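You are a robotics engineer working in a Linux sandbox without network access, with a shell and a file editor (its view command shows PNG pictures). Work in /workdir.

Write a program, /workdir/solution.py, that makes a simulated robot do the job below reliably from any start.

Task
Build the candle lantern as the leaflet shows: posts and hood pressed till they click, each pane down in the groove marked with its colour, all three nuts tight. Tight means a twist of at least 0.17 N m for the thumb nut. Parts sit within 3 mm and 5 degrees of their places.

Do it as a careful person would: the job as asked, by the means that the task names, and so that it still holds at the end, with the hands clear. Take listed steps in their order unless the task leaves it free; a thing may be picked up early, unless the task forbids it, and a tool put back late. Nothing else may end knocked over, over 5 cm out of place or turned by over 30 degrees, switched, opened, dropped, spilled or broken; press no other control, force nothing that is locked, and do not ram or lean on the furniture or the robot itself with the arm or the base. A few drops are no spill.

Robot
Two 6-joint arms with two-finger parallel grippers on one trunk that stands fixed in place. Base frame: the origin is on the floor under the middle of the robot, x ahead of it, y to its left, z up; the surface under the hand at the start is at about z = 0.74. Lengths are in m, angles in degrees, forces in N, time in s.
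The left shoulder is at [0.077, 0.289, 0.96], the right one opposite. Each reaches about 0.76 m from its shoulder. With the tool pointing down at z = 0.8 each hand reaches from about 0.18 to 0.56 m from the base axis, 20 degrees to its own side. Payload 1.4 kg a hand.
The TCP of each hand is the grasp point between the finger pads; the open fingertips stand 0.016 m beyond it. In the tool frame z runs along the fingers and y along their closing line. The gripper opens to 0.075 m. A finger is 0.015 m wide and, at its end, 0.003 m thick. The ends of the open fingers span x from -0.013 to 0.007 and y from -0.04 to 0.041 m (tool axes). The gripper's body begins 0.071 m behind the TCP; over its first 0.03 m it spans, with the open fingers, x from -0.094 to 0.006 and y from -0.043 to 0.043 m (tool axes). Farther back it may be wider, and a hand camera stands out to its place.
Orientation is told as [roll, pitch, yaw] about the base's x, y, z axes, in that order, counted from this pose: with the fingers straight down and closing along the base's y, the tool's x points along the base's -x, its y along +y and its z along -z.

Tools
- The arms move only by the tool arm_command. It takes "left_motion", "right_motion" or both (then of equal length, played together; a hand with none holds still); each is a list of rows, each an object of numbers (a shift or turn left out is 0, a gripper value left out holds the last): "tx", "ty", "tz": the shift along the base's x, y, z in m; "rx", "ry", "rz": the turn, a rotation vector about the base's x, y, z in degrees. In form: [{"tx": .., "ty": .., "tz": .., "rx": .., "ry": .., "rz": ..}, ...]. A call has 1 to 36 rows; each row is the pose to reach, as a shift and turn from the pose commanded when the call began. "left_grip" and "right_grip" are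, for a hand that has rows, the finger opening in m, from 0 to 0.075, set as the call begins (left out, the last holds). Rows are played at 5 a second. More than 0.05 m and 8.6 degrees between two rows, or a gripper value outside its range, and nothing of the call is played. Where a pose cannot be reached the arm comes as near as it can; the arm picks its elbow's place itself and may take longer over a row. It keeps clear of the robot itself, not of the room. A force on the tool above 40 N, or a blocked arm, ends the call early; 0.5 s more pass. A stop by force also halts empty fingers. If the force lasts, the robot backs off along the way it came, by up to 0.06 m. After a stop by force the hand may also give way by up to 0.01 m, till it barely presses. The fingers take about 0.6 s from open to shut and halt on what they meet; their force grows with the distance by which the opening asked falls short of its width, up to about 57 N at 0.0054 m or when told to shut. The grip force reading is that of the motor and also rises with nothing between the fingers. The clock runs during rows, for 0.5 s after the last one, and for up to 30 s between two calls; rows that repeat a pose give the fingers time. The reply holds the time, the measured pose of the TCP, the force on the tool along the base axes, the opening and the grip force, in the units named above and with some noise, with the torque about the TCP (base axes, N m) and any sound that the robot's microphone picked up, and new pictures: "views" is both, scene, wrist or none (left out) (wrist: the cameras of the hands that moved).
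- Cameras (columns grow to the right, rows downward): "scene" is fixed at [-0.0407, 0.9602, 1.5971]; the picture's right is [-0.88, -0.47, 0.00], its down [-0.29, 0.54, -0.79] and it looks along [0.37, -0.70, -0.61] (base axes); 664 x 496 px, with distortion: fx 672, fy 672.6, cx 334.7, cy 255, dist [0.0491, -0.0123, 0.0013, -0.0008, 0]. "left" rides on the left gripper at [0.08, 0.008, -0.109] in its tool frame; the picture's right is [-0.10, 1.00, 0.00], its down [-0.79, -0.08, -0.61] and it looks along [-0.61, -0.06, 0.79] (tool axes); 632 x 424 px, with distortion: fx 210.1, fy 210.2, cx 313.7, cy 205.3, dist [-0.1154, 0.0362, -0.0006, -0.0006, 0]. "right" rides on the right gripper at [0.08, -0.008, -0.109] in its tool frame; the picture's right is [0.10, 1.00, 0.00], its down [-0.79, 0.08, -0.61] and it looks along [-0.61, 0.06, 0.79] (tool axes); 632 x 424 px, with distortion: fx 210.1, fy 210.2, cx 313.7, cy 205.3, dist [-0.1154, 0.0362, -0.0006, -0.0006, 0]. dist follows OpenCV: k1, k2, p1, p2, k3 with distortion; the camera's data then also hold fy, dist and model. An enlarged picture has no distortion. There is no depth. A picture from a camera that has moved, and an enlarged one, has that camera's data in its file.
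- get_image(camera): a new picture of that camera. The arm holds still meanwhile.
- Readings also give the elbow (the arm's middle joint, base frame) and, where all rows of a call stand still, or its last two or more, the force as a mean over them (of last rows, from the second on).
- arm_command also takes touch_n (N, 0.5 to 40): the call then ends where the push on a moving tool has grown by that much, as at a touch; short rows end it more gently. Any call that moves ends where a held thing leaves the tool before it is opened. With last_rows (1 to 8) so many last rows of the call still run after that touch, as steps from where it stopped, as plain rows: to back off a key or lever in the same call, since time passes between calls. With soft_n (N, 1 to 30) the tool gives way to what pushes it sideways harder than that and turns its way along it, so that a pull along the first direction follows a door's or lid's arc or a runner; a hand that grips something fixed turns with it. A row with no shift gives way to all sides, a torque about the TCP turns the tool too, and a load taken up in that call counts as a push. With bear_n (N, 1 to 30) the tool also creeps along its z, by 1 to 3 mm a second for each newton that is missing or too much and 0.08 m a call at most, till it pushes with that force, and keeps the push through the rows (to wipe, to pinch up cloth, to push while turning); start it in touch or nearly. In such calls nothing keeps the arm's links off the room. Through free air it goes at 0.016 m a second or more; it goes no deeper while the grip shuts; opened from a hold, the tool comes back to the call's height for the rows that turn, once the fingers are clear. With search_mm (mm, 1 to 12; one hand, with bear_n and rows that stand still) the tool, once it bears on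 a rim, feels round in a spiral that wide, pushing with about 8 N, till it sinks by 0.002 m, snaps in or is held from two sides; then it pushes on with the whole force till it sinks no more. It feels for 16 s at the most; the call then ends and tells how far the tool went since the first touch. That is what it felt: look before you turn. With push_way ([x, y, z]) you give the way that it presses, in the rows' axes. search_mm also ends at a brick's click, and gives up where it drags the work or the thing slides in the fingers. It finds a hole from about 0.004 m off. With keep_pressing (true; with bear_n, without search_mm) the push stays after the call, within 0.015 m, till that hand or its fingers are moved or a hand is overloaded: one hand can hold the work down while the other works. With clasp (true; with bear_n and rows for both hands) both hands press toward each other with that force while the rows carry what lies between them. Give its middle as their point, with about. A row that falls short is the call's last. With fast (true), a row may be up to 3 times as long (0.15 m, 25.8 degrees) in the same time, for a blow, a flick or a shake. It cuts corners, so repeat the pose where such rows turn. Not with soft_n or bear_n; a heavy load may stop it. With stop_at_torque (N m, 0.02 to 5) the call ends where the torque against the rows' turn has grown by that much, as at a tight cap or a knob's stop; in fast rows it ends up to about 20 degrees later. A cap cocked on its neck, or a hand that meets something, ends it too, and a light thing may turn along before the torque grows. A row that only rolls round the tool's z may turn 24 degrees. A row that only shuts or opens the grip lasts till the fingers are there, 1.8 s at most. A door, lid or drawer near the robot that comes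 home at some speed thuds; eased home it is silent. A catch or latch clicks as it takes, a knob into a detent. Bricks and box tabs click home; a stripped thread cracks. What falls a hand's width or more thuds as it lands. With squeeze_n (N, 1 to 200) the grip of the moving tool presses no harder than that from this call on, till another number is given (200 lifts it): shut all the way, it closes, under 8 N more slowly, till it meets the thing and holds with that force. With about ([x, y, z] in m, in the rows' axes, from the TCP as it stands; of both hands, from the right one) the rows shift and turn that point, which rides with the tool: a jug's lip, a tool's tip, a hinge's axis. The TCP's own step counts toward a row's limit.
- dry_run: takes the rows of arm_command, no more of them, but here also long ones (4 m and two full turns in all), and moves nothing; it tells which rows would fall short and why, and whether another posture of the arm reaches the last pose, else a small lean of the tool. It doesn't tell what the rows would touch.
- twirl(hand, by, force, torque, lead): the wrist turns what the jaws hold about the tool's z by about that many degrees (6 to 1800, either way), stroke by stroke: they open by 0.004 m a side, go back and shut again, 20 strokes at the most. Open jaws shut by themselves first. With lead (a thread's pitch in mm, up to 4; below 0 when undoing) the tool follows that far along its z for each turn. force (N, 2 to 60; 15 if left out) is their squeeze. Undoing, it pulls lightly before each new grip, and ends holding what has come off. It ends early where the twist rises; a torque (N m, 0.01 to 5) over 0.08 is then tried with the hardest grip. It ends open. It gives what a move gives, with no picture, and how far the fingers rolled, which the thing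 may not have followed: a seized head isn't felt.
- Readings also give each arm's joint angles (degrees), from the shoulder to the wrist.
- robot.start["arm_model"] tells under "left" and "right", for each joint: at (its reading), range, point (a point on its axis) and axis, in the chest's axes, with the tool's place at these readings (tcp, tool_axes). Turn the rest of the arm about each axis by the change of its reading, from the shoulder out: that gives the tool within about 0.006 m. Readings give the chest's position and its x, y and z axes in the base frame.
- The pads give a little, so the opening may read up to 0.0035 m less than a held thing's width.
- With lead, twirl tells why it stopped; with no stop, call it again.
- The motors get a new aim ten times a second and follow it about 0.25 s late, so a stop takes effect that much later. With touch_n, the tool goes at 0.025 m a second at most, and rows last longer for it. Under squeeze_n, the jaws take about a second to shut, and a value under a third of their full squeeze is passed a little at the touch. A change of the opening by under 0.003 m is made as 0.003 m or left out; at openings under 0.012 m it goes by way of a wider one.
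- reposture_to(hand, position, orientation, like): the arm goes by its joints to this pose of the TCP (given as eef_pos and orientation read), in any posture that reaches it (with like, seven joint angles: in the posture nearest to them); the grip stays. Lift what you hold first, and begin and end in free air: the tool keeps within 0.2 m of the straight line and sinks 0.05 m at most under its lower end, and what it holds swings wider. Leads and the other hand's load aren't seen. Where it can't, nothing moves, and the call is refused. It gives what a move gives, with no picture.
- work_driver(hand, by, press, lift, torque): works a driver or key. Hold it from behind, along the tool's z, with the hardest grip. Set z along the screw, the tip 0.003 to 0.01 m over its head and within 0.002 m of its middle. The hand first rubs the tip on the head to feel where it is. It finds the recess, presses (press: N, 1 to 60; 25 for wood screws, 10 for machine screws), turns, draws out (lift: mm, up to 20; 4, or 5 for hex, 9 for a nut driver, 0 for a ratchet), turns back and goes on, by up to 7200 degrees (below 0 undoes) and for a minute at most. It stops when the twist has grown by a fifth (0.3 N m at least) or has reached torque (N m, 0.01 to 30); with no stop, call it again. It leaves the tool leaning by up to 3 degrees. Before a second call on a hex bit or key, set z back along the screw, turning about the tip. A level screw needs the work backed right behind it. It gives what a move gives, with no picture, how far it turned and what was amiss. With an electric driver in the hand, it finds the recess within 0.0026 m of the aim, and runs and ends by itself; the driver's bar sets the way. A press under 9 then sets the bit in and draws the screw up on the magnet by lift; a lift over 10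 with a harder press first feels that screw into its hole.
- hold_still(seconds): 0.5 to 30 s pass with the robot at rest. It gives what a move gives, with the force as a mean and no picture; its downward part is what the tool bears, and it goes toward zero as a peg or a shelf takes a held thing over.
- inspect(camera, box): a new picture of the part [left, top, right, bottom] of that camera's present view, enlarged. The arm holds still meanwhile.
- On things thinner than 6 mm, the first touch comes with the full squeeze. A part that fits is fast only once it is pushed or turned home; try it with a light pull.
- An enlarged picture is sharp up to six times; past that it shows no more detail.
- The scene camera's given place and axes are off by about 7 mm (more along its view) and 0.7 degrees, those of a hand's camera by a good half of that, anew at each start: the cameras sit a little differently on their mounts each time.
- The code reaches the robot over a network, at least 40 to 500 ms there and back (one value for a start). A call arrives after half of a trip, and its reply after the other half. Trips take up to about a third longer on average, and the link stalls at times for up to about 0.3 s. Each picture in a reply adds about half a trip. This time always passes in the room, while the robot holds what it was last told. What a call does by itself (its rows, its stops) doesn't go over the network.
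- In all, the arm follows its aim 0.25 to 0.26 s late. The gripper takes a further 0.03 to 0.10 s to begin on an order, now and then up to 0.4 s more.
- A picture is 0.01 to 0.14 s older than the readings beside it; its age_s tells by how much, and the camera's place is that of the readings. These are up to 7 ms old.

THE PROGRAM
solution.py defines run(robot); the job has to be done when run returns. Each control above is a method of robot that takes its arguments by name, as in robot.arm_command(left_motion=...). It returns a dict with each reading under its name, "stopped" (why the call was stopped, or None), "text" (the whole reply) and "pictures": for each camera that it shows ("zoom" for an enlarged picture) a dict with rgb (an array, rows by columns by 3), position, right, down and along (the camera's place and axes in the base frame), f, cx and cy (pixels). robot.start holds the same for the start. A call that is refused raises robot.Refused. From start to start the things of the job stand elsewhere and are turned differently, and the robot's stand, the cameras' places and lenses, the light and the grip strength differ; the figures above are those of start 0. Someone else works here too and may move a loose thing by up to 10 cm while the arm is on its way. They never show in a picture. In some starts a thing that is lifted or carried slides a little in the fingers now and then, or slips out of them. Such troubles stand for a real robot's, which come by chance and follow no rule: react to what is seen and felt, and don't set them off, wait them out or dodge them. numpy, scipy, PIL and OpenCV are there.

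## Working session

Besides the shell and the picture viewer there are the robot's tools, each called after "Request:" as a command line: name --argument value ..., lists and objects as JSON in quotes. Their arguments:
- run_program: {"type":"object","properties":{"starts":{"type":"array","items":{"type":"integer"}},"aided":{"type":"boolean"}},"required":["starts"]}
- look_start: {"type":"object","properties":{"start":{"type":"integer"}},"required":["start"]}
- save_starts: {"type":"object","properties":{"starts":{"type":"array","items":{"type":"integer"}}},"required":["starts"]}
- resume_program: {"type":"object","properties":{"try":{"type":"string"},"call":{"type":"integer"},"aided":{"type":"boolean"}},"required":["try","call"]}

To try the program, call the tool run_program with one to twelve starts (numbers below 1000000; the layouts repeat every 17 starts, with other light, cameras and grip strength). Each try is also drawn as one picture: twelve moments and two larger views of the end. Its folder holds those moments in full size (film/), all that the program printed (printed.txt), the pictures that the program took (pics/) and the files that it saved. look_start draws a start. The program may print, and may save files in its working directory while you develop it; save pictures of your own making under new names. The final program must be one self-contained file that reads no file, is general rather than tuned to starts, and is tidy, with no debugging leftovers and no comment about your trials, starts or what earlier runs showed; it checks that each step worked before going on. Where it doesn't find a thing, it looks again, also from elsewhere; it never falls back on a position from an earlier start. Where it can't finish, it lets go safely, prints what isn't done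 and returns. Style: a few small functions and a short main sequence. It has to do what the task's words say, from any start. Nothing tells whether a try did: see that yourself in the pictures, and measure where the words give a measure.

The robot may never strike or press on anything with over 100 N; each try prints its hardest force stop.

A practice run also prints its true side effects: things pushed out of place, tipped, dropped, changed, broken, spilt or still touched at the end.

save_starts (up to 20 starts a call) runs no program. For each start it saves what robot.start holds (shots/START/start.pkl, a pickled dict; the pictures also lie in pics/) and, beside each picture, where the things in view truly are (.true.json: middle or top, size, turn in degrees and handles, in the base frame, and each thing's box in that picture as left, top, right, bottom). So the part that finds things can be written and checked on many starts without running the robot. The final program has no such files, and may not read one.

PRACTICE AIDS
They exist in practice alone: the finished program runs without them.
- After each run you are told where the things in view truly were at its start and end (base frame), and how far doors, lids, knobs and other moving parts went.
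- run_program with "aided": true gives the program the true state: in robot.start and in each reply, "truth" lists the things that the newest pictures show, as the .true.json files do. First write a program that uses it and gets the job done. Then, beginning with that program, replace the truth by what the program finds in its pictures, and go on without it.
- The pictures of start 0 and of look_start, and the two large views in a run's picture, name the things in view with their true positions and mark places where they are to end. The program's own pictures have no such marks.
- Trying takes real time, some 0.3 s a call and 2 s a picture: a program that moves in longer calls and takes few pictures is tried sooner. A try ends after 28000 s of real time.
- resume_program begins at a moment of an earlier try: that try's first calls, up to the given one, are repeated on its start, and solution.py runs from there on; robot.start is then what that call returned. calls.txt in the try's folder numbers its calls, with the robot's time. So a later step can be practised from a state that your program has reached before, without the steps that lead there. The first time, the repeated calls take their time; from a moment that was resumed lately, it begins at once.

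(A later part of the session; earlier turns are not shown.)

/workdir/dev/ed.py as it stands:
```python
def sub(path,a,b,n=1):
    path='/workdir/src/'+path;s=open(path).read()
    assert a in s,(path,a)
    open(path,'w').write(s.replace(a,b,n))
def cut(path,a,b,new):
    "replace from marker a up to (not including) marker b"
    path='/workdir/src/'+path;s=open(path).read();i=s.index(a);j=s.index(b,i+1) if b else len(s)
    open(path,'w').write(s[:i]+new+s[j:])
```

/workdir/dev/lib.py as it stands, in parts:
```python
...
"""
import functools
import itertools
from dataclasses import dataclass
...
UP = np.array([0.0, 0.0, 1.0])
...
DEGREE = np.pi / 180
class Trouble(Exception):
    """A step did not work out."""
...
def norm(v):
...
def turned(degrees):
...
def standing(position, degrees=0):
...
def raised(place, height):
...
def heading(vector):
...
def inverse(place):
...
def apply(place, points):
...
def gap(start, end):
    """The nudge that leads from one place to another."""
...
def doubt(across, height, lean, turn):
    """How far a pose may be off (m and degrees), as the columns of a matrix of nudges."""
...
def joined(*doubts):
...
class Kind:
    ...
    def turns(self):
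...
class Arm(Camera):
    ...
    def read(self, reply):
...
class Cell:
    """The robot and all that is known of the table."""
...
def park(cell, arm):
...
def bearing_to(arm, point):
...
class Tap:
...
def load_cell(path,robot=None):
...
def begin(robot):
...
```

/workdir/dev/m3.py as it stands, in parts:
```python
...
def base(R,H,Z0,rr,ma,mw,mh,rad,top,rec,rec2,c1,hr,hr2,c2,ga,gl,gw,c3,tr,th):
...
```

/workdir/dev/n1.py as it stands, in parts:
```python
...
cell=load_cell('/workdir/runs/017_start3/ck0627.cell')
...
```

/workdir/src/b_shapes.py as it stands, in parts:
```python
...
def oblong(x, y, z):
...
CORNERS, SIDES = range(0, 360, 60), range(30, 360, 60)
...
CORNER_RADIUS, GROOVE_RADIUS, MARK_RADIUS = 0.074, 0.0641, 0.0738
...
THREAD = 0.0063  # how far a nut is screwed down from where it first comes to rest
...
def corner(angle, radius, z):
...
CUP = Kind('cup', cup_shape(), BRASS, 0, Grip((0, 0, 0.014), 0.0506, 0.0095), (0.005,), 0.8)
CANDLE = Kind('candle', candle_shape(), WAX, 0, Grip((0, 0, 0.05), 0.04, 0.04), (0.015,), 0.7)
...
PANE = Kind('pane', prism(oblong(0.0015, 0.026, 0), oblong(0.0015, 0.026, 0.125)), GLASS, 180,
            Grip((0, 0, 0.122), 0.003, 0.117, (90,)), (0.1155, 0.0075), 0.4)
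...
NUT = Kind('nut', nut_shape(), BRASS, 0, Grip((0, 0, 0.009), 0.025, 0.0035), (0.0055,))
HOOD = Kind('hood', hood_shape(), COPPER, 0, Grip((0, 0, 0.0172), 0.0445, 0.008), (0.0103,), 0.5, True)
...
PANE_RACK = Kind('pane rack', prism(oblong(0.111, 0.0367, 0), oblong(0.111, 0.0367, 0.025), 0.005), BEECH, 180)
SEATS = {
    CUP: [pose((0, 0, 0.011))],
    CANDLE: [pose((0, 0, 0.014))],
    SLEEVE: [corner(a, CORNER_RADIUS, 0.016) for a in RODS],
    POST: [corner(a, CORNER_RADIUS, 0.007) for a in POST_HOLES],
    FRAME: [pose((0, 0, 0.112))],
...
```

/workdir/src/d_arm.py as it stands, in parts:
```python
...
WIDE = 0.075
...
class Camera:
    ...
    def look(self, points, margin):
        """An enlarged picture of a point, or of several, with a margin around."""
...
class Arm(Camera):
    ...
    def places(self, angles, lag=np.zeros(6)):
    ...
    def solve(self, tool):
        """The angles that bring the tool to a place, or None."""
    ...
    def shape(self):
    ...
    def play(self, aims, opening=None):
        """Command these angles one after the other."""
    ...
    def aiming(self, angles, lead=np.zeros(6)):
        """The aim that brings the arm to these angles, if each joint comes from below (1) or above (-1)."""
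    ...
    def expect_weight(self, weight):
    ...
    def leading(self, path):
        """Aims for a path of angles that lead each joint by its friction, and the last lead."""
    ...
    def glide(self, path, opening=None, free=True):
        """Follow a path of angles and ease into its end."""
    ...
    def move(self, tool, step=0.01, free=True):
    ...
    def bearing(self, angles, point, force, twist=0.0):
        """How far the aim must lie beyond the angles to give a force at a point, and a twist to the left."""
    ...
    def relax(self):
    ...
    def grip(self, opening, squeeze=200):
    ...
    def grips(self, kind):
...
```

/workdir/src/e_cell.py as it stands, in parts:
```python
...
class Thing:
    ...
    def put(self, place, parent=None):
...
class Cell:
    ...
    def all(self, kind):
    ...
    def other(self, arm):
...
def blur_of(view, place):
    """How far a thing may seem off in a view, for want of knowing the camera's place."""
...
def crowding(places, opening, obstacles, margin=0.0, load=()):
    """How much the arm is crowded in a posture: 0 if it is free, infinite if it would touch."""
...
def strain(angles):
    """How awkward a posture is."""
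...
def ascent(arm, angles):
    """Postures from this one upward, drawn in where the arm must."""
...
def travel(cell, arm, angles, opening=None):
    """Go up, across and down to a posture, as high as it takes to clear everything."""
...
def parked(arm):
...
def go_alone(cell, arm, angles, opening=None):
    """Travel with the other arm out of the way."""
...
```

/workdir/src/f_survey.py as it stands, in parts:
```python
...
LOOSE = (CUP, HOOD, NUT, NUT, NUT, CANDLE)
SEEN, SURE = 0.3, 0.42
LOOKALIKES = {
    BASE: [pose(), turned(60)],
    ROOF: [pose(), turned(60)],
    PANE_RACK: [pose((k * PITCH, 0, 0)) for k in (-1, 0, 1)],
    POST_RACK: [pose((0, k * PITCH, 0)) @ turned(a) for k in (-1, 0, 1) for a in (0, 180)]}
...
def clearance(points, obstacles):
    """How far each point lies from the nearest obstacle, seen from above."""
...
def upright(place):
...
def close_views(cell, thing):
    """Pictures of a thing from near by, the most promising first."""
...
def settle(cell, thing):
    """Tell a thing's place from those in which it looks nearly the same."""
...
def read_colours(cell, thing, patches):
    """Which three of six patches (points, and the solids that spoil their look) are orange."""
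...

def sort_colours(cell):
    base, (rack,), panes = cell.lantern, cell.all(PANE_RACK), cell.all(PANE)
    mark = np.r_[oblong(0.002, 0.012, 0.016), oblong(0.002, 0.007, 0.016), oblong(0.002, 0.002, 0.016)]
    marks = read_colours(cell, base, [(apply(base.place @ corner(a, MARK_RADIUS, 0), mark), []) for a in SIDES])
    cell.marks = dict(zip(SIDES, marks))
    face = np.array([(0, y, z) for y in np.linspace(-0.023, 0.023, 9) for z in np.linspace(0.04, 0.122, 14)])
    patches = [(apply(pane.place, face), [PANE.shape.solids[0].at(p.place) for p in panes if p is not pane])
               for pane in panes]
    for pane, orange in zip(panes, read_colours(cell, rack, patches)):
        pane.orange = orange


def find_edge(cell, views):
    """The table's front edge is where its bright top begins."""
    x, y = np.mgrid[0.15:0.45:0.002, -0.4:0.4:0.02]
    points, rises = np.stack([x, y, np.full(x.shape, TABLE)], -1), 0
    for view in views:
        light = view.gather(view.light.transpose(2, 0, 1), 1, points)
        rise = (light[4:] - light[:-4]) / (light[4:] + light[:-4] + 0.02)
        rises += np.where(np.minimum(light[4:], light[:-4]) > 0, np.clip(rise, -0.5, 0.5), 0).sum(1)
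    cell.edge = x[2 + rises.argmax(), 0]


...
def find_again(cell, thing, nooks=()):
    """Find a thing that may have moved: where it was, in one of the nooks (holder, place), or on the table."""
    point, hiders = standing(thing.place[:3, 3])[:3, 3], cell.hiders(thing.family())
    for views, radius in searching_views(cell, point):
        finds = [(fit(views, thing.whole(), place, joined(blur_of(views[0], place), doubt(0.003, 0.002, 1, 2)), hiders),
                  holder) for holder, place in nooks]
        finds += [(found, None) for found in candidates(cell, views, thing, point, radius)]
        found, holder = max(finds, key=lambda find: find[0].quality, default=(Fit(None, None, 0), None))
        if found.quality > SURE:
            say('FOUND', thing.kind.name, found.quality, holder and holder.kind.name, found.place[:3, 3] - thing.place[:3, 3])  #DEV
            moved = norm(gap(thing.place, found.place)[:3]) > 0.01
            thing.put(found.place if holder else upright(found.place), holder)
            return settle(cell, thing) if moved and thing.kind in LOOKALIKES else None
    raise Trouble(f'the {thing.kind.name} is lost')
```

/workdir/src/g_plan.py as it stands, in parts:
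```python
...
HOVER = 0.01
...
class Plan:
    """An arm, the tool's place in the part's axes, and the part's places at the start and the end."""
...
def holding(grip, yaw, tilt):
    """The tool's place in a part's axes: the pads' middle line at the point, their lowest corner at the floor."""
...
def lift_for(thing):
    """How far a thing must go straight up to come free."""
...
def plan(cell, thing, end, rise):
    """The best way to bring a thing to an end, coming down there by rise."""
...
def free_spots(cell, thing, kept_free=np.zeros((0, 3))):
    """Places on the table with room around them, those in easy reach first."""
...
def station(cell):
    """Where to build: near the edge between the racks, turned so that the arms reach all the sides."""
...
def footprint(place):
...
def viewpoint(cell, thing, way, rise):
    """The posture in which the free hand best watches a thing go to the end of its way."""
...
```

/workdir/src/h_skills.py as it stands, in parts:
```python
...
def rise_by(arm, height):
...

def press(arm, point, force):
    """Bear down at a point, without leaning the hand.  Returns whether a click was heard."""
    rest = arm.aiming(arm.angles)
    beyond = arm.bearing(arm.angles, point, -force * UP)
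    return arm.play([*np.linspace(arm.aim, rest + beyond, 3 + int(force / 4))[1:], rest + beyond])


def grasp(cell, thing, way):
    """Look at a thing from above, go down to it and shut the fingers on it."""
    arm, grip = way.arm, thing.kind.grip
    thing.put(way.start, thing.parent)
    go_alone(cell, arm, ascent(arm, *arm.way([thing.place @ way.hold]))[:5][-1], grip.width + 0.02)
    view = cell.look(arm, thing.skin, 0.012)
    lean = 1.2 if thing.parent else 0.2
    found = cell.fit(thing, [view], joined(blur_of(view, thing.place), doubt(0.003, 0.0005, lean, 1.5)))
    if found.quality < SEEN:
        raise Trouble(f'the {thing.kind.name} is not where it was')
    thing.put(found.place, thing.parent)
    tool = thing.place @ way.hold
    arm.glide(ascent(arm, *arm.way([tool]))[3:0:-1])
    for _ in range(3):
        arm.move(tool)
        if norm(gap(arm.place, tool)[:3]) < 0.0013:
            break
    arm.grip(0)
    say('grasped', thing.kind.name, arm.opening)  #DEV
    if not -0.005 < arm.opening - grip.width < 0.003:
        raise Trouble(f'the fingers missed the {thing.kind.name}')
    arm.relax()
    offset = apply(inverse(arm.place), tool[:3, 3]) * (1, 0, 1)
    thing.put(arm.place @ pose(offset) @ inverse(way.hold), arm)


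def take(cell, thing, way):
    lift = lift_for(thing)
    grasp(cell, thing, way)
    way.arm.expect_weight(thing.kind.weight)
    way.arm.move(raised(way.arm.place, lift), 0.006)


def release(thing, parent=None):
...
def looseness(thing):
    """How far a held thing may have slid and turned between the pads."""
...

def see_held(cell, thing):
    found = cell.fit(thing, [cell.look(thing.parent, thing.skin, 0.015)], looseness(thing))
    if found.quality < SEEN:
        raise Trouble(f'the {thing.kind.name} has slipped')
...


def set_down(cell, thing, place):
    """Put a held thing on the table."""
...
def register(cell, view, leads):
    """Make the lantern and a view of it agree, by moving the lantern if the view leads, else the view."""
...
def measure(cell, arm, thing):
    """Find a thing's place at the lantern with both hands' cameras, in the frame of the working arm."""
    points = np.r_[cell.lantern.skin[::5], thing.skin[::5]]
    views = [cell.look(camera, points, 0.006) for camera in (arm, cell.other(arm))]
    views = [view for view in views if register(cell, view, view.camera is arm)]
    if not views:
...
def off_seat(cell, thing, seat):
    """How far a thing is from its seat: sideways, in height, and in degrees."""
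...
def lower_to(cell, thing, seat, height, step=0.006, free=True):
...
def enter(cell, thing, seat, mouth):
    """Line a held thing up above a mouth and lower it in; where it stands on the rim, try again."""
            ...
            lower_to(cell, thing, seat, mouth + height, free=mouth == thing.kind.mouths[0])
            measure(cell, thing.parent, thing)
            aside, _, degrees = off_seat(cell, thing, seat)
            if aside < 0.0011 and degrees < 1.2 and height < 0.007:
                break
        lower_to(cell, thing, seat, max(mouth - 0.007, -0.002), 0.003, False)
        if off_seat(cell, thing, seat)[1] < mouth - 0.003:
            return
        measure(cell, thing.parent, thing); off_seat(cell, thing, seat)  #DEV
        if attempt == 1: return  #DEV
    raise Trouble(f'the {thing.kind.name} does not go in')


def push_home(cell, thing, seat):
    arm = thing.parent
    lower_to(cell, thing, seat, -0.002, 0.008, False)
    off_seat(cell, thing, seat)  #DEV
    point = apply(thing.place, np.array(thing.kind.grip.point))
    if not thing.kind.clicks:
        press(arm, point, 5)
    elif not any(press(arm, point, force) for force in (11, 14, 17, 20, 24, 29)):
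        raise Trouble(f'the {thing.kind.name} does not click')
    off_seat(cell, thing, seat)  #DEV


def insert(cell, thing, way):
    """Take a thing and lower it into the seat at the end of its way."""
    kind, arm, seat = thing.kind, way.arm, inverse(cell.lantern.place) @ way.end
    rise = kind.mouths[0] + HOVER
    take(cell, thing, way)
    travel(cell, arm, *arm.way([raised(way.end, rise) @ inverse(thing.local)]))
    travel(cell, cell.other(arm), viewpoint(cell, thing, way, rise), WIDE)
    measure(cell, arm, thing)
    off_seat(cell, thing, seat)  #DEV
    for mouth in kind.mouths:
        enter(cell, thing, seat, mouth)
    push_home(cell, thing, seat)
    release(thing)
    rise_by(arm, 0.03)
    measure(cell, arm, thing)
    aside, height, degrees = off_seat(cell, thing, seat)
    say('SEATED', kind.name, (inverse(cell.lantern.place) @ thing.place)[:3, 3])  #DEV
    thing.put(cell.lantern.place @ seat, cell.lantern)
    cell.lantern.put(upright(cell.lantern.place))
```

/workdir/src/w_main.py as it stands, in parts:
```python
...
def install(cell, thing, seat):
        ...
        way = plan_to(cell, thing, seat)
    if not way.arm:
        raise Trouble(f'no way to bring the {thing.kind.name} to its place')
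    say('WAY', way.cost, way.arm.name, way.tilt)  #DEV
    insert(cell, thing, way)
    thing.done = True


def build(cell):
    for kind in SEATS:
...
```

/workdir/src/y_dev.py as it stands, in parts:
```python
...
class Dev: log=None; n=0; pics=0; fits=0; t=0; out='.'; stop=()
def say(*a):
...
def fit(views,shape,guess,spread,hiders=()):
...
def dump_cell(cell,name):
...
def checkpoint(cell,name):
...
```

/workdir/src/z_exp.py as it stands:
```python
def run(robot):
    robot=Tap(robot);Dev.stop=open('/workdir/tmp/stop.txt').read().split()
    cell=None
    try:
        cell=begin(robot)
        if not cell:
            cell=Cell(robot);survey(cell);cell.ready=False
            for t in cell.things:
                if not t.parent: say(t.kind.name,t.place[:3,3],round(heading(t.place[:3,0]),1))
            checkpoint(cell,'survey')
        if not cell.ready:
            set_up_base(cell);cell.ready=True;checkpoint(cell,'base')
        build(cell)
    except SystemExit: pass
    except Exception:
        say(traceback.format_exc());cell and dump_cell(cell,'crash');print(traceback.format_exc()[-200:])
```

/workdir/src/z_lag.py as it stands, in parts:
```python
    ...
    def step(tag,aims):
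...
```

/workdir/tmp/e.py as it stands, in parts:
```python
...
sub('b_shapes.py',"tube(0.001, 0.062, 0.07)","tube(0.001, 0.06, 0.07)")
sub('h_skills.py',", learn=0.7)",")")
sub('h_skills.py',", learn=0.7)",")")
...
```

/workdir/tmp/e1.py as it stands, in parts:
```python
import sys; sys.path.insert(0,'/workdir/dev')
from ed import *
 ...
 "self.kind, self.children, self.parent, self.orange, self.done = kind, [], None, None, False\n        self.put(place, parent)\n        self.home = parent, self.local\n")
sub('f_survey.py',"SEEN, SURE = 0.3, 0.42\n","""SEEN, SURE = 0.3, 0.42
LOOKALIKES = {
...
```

```bash
cd /workdir; cat > tmp/e2.py <<'EOF'
import sys; sys.path.insert(0,'/workdir/dev')
from ed import *
cut('h_skills.py','def press(','def grasp(','''def press(arm, point, force):
    """Bear down at a point without leaning the hand, unless that asks too much of the wrist."""
    beyond = arm.bearing(arm.angles, point, -force * UP)
    if abs(beyond).max() < 12 * DEGREE:
        aim = arm.aiming(arm.angles) + beyond
        arm.play([*np.linspace(arm.aim, aim, 3 + int(force / 4))[1:], aim])


''')
sub('h_skills.py',"    if not -0.005 < arm.opening - grip.width < 0.003:\n","    if not arm.grips(thing.kind):\n")
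sub('h_skills.py',"""    lift = lift_for(thing)
    grasp(cell, thing, way)
    way.arm.expect_weight(thing.kind.weight)
    way.arm.move(raised(way.arm.place, lift), 0.006)
""","""    if not way.arm:
        raise Trouble(f'no hand can bring the {thing.kind.name} there')
    if thing.parent is not way.arm:
        lift = lift_for(thing)
        grasp(cell, thing, way)
        way.arm.expect_weight(thing.kind.weight)
        way.arm.move(raised(way.arm.place, lift), 0.006)
""")
sub('h_skills.py',"""def see_held(cell, thing):
    found = cell.fit(thing, [cell.look(thing.parent, thing.skin, 0.015)], looseness(thing))
""","""def see_held(cell, thing, slack=1):
    found = cell.fit(thing, [cell.look(thing.parent, thing.skin, 0.015 * slack)], slack * looseness(thing))
""")
sub('h_skills.py',"for camera in (arm, cell.other(arm))]","for camera in (arm, cell.other(arm)) if not parked(camera)]")
sub('h_skills.py',"""        measure(cell, thing.parent, thing); off_seat(cell, thing, seat)  #DEV
        if attempt == 1: return  #DEV
""","""        measure(cell, thing.parent, thing)
        if off_seat(cell, thing, seat)[1] < mouth - 0.004:
            return
        say('RIM', thing.kind.name, mouth)  #DEV
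""")
cut('h_skills.py','def push_home(',None,'''def push_home(cell, thing, seat):
    """Lower a thing to its seat and press it lightly, or ever harder till it clicks."""
    arm = thing.parent
    lower_to(cell, thing, seat, -0.002, 0.008, False)
    off_seat(cell, thing, seat)  #DEV
    point, arm.clicked = apply(thing.place, np.array(thing.kind.grip.point)), False
    for force in (12, 15, 18, 21, 25, 29) if thing.kind.clicks else (5,):
        if not arm.clicked:
            press(arm, point, force)
            say('    pressed', force)  #DEV
    off_seat(cell, thing, seat)  #DEV


def insert(cell, thing, way):
    """Take a thing, lower it into the seat at the end of its way, and see that it stays there."""
    take(cell, thing, way)
    kind, arm, lantern = thing.kind, way.arm, cell.lantern
    seat, rise = inverse(lantern.place) @ way.end, kind.mouths[0] + HOVER
    travel(cell, arm, *arm.way([raised(way.end, rise) @ inverse(thing.local)]))
    travel(cell, cell.other(arm), viewpoint(cell, thing, way, rise), WIDE)
    measure(cell, arm, thing)
    off_seat(cell, thing, seat)  #DEV
    for mouth in kind.mouths:
        enter(cell, thing, seat, mouth)
    push_home(cell, thing, seat)
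    release(thing)
    rise_by(arm, 0.03)
    measure(cell, arm, thing)
    aside, height, degrees = off_seat(cell, thing, seat)
    say('SEATED', kind.name, (1e3 * gap(lantern.place @ seat, thing.place)[:3]).round(1), '%.1f' % degrees)  #DEV
    if aside > 0.005 or degrees > 5 or height > (0.0015 if kind.clicks and not arm.clicked else 0.0055):
        raise Trouble(f'the {kind.name} does not sit in its place')
    thing.put(lantern.place @ seat, lantern)
    lantern.put(upright(lantern.place))


# ---------------------------------------------------------------- screwing the nuts down

NUT_OPENING = NUT.grip.width + 0.012
TIGHT = 0.27


def stroke(cell, arm, nut, hold):
    """The longest run of postures, 8 degrees apart, in which a hand can turn a nut clockwise."""
    obstacles, runs = cell.obstacles([nut]), [[]]
    for angle in range(0, 720, 8):
        angles = arm.solve(raised(nut.place, 0.001 - THREAD) @ turned(-angle) @ hold)
        if angles is not None and strain(angles) < 2.5 and crowding(arm.places(angles), NUT_OPENING, obstacles) < 1:
            runs[-1].append(angles)
        else:
            runs.append([])
    return max(runs, key=len)


def turn(arm, path, force=0):
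    """Turn a nut along a path, bearing lightly on it.  Returns the twist against the turn."""
    aims = [aim + arm.bearing(angles, arm.place[:3, 3], -force * UP) for aim, angles in zip(arm.leading(path)[0], path)]
    arm.play(aims + aims[-1:] * 2)
    say('    turn', len(path), arm.reply[arm.name + '_ft_torque'], arm.reply[arm.name + '_wrist_force'], arm.opening, ((path[-1] - arm.angles) / DEGREE).round(1))  #DEV
    return arm.reply[arm.name + '_ft_torque'][2]


def tighten(arm, path, idle):
    """Turn a nut in small steps with the hardest grip, if it resists.  Returns whether it is tight."""
    arm.grip(0)
    twists = []
    for start, end in zip(path, path[1:]):
        for angles in ((start + end) / 2, end):
            twists.append(turn(arm, [angles]) - idle)
            if len(twists) > 2 and not 0.06 < np.mean(twists[-2:]) < TIGHT - 0.02:
                return twists[-1] > 0.2
    return np.mean(twists[-2:]) > 0.22


def reach_nut(cell, nut):
    """Put the open hand that can turn it farthest around a nut.  Returns the arm and its stroke."""
    choices = [(arm, holding(NUT.grip, 0, tilt), tilt) for arm in cell.arms for tilt in (10, 18, 26)]
    arm, hold, _ = max(choices, key=lambda choice: len(stroke(cell, choice[0], nut, choice[1])) - choice[2] / 4)
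    path, seat = stroke(cell, arm, nut, hold), nut.local
    say('STROKE', arm.name, _, len(path))  #DEV
    if len(path) < 10:
        raise Trouble('no hand can turn the nut')
    go_alone(cell, arm, ascent(arm, path[len(path) // 2])[:3][-1], NUT_OPENING)
    register(cell, cell.look(arm, cell.lantern.skin, 0.006), True)
    nut.local = seat
    path = stroke(cell, arm, nut, hold)
    arm.glide(ascent(arm, path[len(path) // 2])[1::-1])
    return arm, path


def screw_down(cell, nut):
    """Run a nut down with a grip so light that it slips once the nut is home, then tighten it."""
    arm, path = reach_nut(cell, nut)
    idle, degrees, at = [], 0, len(path) // 2
    while degrees < 3600:
        arm.glide(path[at::-1], free=False)
        arm.grip(0, 8)
        if not arm.grips(NUT):
            raise Trouble('the fingers missed the nut')
        nearly = degrees > 1700
        at = len(path) - (6 if nearly else 1)
        idle.append(turn(arm, path[:at + 1], 0 if nearly else 1))
        degrees += 8 * at
        if nearly and tighten(arm, path[at:], np.median(idle)):
            break
        arm.relax()
        arm.grip(NUT_OPENING)
    else:
        raise Trouble('the nut does not get tight')
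    arm.relax()
    arm.grip(NUT_OPENING)
    rise_by(arm, 0.03)
    seat = raised(nut.local, -THREAD)
    nut.local = seat
    measure(cell, arm, nut)
    height, nut.local = off_seat(cell, nut, seat)[1], seat
    cell.lantern.put(upright(cell.lantern.place))
    say('TIGHT after', degrees, 'height %.1f' % (1e3 * height))  #DEV
    if height > 0.003:
        raise Trouble('the nut is stuck on its rod')


''')
open('/workdir/src/w_main.py','w').write('''# ---------------------------------------------------------------- after a mishap

def free_hands(cell):
    """Open a hand that holds nothing, and draw both hands up."""
    for arm in cell.arms:
        for thing in arm.children[:]:
            if not arm.grips(thing.kind):
                thing.put(thing.place)
                arm.expect_weight(0)
        if arm.shut and not arm.children:
            arm.grip(arm.opening + 0.012)
        if not parked(arm):
            rise_by(arm, 0.04 + sum(sum(thing.kind.mouths[:1]) for thing in arm.children))


def recover(cell, thing):
    """Get the hands clear, and find out where a thing and the lantern are."""
    free_hands(cell)
    lantern, (rack, local) = cell.lantern, thing.home
    if thing.parent in cell.arms:
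        see_held(cell, thing, 4)
    if lantern.parent is None:
        find_again(cell, lantern)
    if thing.parent not in cell.arms and thing is not lantern:
        nooks = [(lantern, lantern.place @ seat) for seat in open_seats(cell, thing.kind)]
        if rack:
            find_again(cell, rack)
            nooks.append((rack, rack.place @ local))
        find_again(cell, thing, nooks)


def persist(step, cell, thing, *arguments):
    """Do a step with a thing; after a mishap, take stock and try again."""
    for attempt in range(5):
        try:
            if attempt:
                recover(cell, thing)
            return step(cell, thing, *arguments)
        except Trouble as trouble:
            print(f'Mishap with the {thing.kind.name}: {trouble}')
            mishap(cell, thing)  #DEV
    raise Trouble(f'the {thing.kind.name} could not be dealt with')


# ---------------------------------------------------------------- the job

def move_aside(cell, thing, kept_free=np.zeros((0, 3))):
    """Put a loose thing down at a free spot in easy reach."""
    ways = [plan(cell, thing, spot, 0.02) for spot in itertools.islice(free_spots(cell, thing, kept_free), 3)]
    way = min(ways, key=lambda way: way.cost, default=Plan(np.inf))
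    say('ASIDE', thing.kind.name, [round(w.cost, 2) for w in ways], way.tilt, way.arm and way.end[:2, 3])  #DEV
    take(cell, thing, way)
    set_down(cell, thing, way.end)


def carry_base(cell, base, goal):
    way = plan(cell, base, goal, 0.025)
    say('BASE WAY', way.cost, way.tilt, way.arm and way.arm.name, goal[:2, 3])  #DEV
    take(cell, base, way)
    set_down(cell, base, way.end)
    for view in close_views(cell, base):
        found = cell.fit(base, [view], joined(blur_of(view, base.place), doubt(0.006, 0.0005, 0.1, 5)))
        if found.quality > SURE:
            return base.put(upright(found.place))
    raise Trouble('the base is not where it was put')


def set_up_base(cell):
    """Clear the place where both hands can work on the lantern, and put the base there."""
    goal = station(cell)
    for thing in cell.things:
        if thing.kind in LOOSE and clearance(thing.skin, footprint(goal)).min() < 0.02:
            persist(move_aside, cell, thing, footprint(goal))
    persist(carry_base, cell, cell.lantern, goal)
    persist(read_marks, cell, cell.lantern)
    persist(read_panes, cell, *cell.all(PANE_RACK))


def open_seats(cell, kind):
    """The seats that still lack their part, the farthest from the left arm first."""
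    taken = [child.local[:3, 3] for child in cell.lantern.children if child.kind is kind and child.done]
    seats = [seat for seat in SEATS.get(kind, ()) if all(norm(seat[:3, 3] - place) > 0.01 for place in taken)]
    return sorted(seats, key=lambda seat: -norm((cell.lantern.place @ seat - cell.arms[0].shoulder)[:3, 3]))


def part_for(cell, kind, seat):
    """The nearest loose part that suits a seat."""
    parts = [thing for thing in cell.all(kind) if not thing.done]
    if kind is PANE:
        parts = [pane for pane in parts if pane.orange == cell.marks[round(heading(seat[:3, 3])) % 360]]
    return min(parts, key=lambda thing: norm((thing.place - cell.lantern.place @ seat)[:3, 3]))


def plan_to(cell, thing, seat):
    return plan(cell, thing, cell.lantern.place @ seat, thing.kind.mouths[0] + HOVER)


def pass_over(cell, pane, seat):
    """Stand a pane in a slot from which the other hand can take it to its own."""
    place, parent, options = pane.place, pane.parent, []
    for slot in open_seats(cell, PANE):
        first = plan_to(cell, pane, slot)
        pane.put(cell.lantern.place @ slot)
        options.append((first.cost + plan_to(cell, pane, seat).cost, first))
        pane.put(place, parent)
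    insert(cell, pane, min(options, key=lambda option: option[0])[1])


def install(cell, thing, seat):
    """Bring a part to its seat; by way of another place, if one grip does not serve."""
    way = plan_to(cell, thing, seat)
    say('PLAN', thing.kind.name, way.cost, way.tilt)  #DEV
    if way.tilt > {HOOD: 26, CUP: 42, CANDLE: 42, NUT: 42, PANE: 42}.get(thing.kind, 50):
        if thing.kind is PANE:
            pass_over(cell, thing, seat)
        elif not thing.home[0]:
            move_aside(cell, thing)
        way = plan_to(cell, thing, seat)
    say('WAY', thing.kind.name, way.cost, way.arm and way.arm.name, way.tilt)  #DEV
    insert(cell, thing, way)


def build(cell):
    for kind in SEATS:
        for seat in open_seats(cell, kind):
            thing = part_for(cell, kind, seat)
            persist(install, cell, thing, seat)
            if kind is NUT:
                persist(screw_down, cell, thing)
            thing.done = True
            checkpoint(cell, kind.name)  #DEV


''')
cut('f_survey.py','def sort_colours(','def find_edge(','''def read_marks(cell, base):
    mark = np.r_[oblong(0.002, 0.012, 0.016), oblong(0.002, 0.007, 0.016), oblong(0.002, 0.002, 0.016)]
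    marks = read_colours(cell, base, [(apply(base.place @ corner(a, MARK_RADIUS, 0), mark), []) for a in SIDES])
    cell.marks = dict(zip(SIDES, marks))


def read_panes(cell, rack):
    panes = rack.children
    face = np.array([(0, y, z) for y in np.linspace(-0.023, 0.023, 9) for z in np.linspace(0.04, 0.122, 14)])
    patches = [(apply(pane.place, face), [PANE.shape.solids[0].at(p.place) for p in panes if p is not pane])
               for pane in panes]
    for pane, orange in zip(panes, read_colours(cell, rack, patches)):
        pane.orange = orange


''')
EOF
python3 tmp/e2.py; cat >> src/y_dev.py <<'EOF'
def mishap(cell,thing):
    say('MISHAP',thing.kind.name,repr(sys.exc_info()[1]),[f.name for f in traceback.extract_tb(sys.exc_info()[2])],'parent',getattr(thing.parent,'name',None),'at',thing.place[:3,3],[(a.name,a.opening) for a in cell.arms])
    dump_cell(cell,f'mh{Dev.n:04d}')
EOF
./build.sh; cd dev; cat n1.py
```

```text
from lib import *
Dev.out='/workdir/tmp'
cell=load_cell('/workdir/runs/017_start3/ck0627.cell')
roof=cell.all(ROOF)[0];roof.put(cell.lantern.place@SEATS[ROOF][0],cell.lantern)
for xy in ((.39,.04),(.411,.088),(.42,0)):
  cell.lantern.put(standing(xy,bearing_to(cell.arms[0],np.array(xy))+72));ob=cell.obstacles()
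  for seat in SEATS[NUT]:
    c=cell.lantern.place@seat;print(xy,c[:2,3])
    for arm in cell.arms:
        row=[]
        for tilt in (0,10,18,26,34,42):
            hold=holding(NUT.grip,0,tilt);P=[arm.solve(c@turned(-a)@hold) for a in np.arange(0,360,7.5)]
            ok=[p is not None and crowding(arm.places(p),.035,ob)<np.inf for p in P]
            ok2=[o and strain(p)<2.5 for o,p in zip(ok,P)]
            f=lambda ok:max(len(s) for s in ''.join('01'[int(o)] for o in ok*2).split('0'))*7.5-7.5
            row.append(f'{tilt}:{f(ok):.0f}/{f(ok2):.0f}')
        print('   ',arm.name,*row)
```

```bash
cd /workdir; cat > tmp/e3.py <<'EOF'
import sys; sys.path.insert(0,'/workdir/dev')
from ed import *
sub('h_skills.py',"""    release(thing)
    rise_by(arm, 0.03)
    measure(cell, arm, thing)
    aside, height, degrees = off_seat(cell, thing, seat)
    say('SEATED', kind.name, (1e3 * gap(lantern.place @ seat, thing.place)[:3]).round(1), '%.1f' % degrees)  #DEV
    if aside > 0.005 or degrees > 5 or height > (0.0015 if kind.clicks and not arm.clicked else 0.0055):
        raise Trouble(f'the {kind.name} does not sit in its place')
""","""    thing.done = kind.clicks and arm.clicked
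    release(thing)
    rise_by(arm, 0.03)
    if not thing.done:
        measure(cell, arm, thing)
        aside, height, degrees = off_seat(cell, thing, seat)
        say('SEATED', kind.name, (1e3 * gap(lantern.place @ seat, thing.place)[:3]).round(1), '%.1f' % degrees)  #DEV
        if aside > 0.005 or degrees > 5 or height > (0.0015 if kind.clicks else 0.0055):
            raise Trouble(f'the {kind.name} does not sit in its place')
""")
sub('h_skills.py',"raised(nut.place, 0.001 - THREAD)","raised(nut.place, 0.001)")
sub('h_skills.py',"    path, seat = stroke(cell, arm, nut, hold), nut.local\n","    path = stroke(cell, arm, nut, hold)\n")
sub('h_skills.py',"    nut.local = seat\n    path = stroke","    path = stroke")
sub('h_skills.py',"def screw_down(cell, nut):","def screw_down(cell, nut, seat):")
sub('h_skills.py',"    arm, path = reach_nut(cell, nut)\n","    nut.local = seat\n    arm, path = reach_nut(cell, nut)\n")
sub('h_skills.py',"    seat = raised(nut.local, -THREAD)\n    nut.local = seat\n","")
sub('f_survey.py',"""            moved = norm(gap(thing.place, found.place)[:3]) > 0.01
            thing.put(found.place if holder else upright(found.place), holder)
            return settle(cell, thing) if moved and thing.kind in LOOKALIKES else None
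""","""            last = thing.place
            thing.put(found.place if holder else upright(found.place), holder)
            if thing.kind in LOOKALIKES and norm(gap(last, found.place) * (10, 10, 0, 0, 0, 1)) > 0.1:
                settle(cell, thing)
                thing.put(min(thing.place @ thing.kind.turns(), key=lambda place: norm(gap(last, place)[3:])))
            return
""")
cut('w_main.py','def recover(','# ---------------------------------------------------------------- the job','''def recover(cell, thing):
    """Find out where the lantern is, and the thing that was being worked with."""
    lantern, (rack, local) = cell.lantern, thing.home
    if thing.parent in cell.arms:
        see_held(cell, thing, 4)
    if not lantern.parent:
        find_again(cell, lantern)
    if thing.parent not in cell.arms and thing is not lantern and not thing.done:
        nooks = [(lantern, lantern.place @ seat) for seat in open_seats(cell, thing.kind)]
        if norm((thing.place - lantern.place)[:2, 3]) < 0.085:
            nooks.append((lantern, thing.place))
        if rack:
            find_again(cell, rack)
            nooks.append((rack, rack.place @ local))
        find_again(cell, thing, nooks)


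def persist(step, cell, *arguments):
    """Do a step; after a mishap get the hands clear, take stock and try again."""
    for attempt in range(5):
        try:
            if attempt:
                free_hands(cell)
            if attempt and arguments:
                recover(cell, arguments[0])
            return step(cell, *arguments)
        except Trouble as trouble:
            print('Mishap:', trouble)
            mishap(cell, *arguments[:1])  #DEV
    raise Trouble('too many mishaps')


def withdraw(cell):
    """Put down what the hands hold, and take them out of the way."""
    with contextlib.suppress(Trouble):
        free_hands(cell)
    for arm in cell.arms:
        for thing in arm.children[:]:
            with contextlib.suppress(Trouble):
                move_aside(cell, thing)
    for arm in cell.arms:
        with contextlib.suppress(Trouble):
            park(cell, arm)


''')
sub('w_main.py',"            if not arm.grips(thing.kind):\n","            if thing.done or not arm.grips(thing.kind):\n")
sub('a_geometry.py',"import functools\n","import contextlib\nimport functools\n")
cut('w_main.py','def install(',None,'''def bring(cell, thing, seat):
    """Bring a part to its seat; by way of another place, if one grip does not serve."""
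    way = plan_to(cell, thing, seat)
    say('PLAN', thing.kind.name, way.cost, way.tilt)  #DEV
    if way.tilt > {HOOD: 26, CUP: 42, CANDLE: 42, NUT: 42, PANE: 42}.get(thing.kind, 50):
        if thing.kind is PANE:
            pass_over(cell, thing, seat)
        elif not thing.home[0]:
            move_aside(cell, thing)
        way = plan_to(cell, thing, seat)
    say('WAY', thing.kind.name, way.cost, way.arm and way.arm.name, way.tilt)  #DEV
    insert(cell, thing, way)


def install(cell, thing, seat):
    on_rod = thing.kind is NUT and thing.parent is cell.lantern and norm((thing.local - seat)[:2, 3]) < 0.005
    if not (thing.done or on_rod):
        bring(cell, thing, seat)
    if thing.kind is NUT:
        screw_down(cell, thing, raised(seat, -THREAD))
    thing.done = True


def run(robot):
    cell = Cell(robot)
    try:
        persist(survey, cell)
        set_up_base(cell)
        for kind in SEATS:
            for seat in open_seats(cell, kind):
                persist(install, cell, part_for(cell, kind, seat), seat)
    except Trouble as trouble:
        undone = [kind.name for kind in SEATS if sum(thing.done for thing in cell.all(kind)) < len(SEATS[kind])]
        print(f'The lantern is unfinished ({trouble}). Not done:', ', '.join(undone))
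    withdraw(cell)


''')
cut('y_dev.py','def mishap(',None,'''def mishap(cell,thing=None):
    say('MISHAP',thing and (thing.kind.name,getattr(thing.parent,'name',None),thing.place[:3,3].round(3)),repr(sys.exc_info()[1]),[f.name for f in traceback.extract_tb(sys.exc_info()[2])],[(a.name,a.opening) for a in cell.arms])
    dump_cell(cell,f'mh{Dev.n:04d}')
    if thing: cv2.imwrite(f'{Dev.out}/mh{Dev.n:04d}.jpg',np.sqrt(cell.scene.look(standing(thing.place[:3,3])[:3,3]+.06*UP,.17).light)[...,::-1]*255)
''')
open('/workdir/src/z_exp.py','w').write('''def run(robot):
    robot=Tap(robot);Dev.stop=open('/workdir/tmp/stop.txt').read().split()
    cell=None;fails=0
    try:
        cell=begin(robot)
        if not cell:
            cell=Cell(robot);persist(survey,cell);cell.ready=False
            for t in cell.things:
                if not t.parent: say(t.kind.name,t.place[:3,3],round(heading(t.place[:3,0]),1))
            checkpoint(cell,'survey')
        if not cell.ready:
            set_up_base(cell);cell.ready=True;checkpoint(cell,'base')
        for kind in SEATS:
            for seat in open_seats(cell, kind):
                thing=part_for(cell, kind, seat)
                try: persist(install, cell, thing, seat)
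                except Trouble:
                    say('GAVE UP',kind.name);print('GAVE UP',kind.name);withdraw(cell);thing.done=True;fails+=1
                    if fails>2 or any(a.children for a in cell.arms): raise
                checkpoint(cell,kind.name)
        withdraw(cell);say('FINISHED',fails)
        cv2.imwrite('end.jpg',np.sqrt(cell.scene.look(cell.lantern.skin,.03).light)[...,::-1]*255)
    except SystemExit: pass
    except Exception:
        say(traceback.format_exc());cell and dump_cell(cell,'crash');print(traceback.format_exc()[-200:])
''')
EOF
python3 tmp/e3.py; ./build.sh; echo none > tmp/stop.txt; cd dev; cat > n2.py <<'EOF'
from lib import *
Dev.out='/workdir/tmp'
cell=load_cell('/workdir/runs/018_start3/ck0427.cell')
nut=cell.all(NUT)[0]
for xy in ((.39,.04),(.411,.088),(.42,0),(.39,-.06),(.39,.15),(.44,.04)):
  cell.lantern.put(standing(xy,bearing_to(cell.arms[0],np.array(xy))+72))
  for seat in SEATS[NUT]:
    nut.put(cell.lantern.place@raised(seat,-THREAD),cell.lantern);t=time.time()
    print(xy,nut.place[:2,3],[[len(stroke(cell,arm,nut,holding(NUT.grip,0,tilt))) for tilt in (10,18,26)] for arm in cell.arms],round(time.time()-t,1))
EOF
python3 n2.py; python3 -m pyflakes ../solution.py 2>&1 | head
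```

```text
(0.39, 0.04) [0.4515 0.0811] [[28, 27, 24], [0, 0, 12]] 0.9
(0.39, 0.04) [0.3236 0.0727] [[29, 27, 26], [29, 27, 25]] 1.3
(0.39, 0.04) [ 0.3949 -0.0338] [[26, 23, 22], [29, 27, 27]] 1.3
(0.411, 0.088) [0.467  0.1364] [[28, 28, 25], [0, 0, 0]] 0.8
(0.411, 0.088) [0.3411 0.1123] [[29, 27, 26], [18, 21, 21]] 1.2
(0.411, 0.088) [0.425  0.0153] [[28, 25, 23], [28, 23, 23]] 1.3
(0.42, 0) [0.4826 0.0394] [[10, 19, 20], [0, 0, 13]] 0.6
(0.42, 0) [0.3545 0.0345] [[29, 27, 27], [28, 28, 26]] 1.4
(0.42, 0) [ 0.4228 -0.0739] [[0, 12, 17], [28, 28, 26]] 1.0
(0.39, -0.06) [ 0.4573 -0.0293] [[0, 15, 17], [28, 24, 23]] 1.0
(0.39, -0.06) [ 0.3297 -0.017 ] [[29, 27, 27], [29, 27, 26]] 1.4
(0.39, -0.06) [ 0.3829 -0.1337] [[0, 0, 13], [28, 27, 26]] 0.9
(0.39, 0.15) [0.4399 0.2046] [[28, 28, 26], [0, 0, 0]] 0.8
(0.39, 0.15) [0.3177 0.1659] [[29, 27, 25], [0, 6, 15]] 0.9
(0.39, 0.15) [0.4123 0.0794] [[28, 27, 26], [0, 15, 19]] 1.0
(0.44, 0.04) [0.4986 0.0852] [[19, 21, 21], [0, 0, 0]] 0.6
(0.44, 0.04) [0.3716 0.0682] [[29, 27, 27], [28, 24, 22]] 1.3
(0.44, 0.04) [ 0.4498 -0.0333] [[0, 15, 18], [29, 26, 24]] 0.9
python3.13: No module named pyflakes
```

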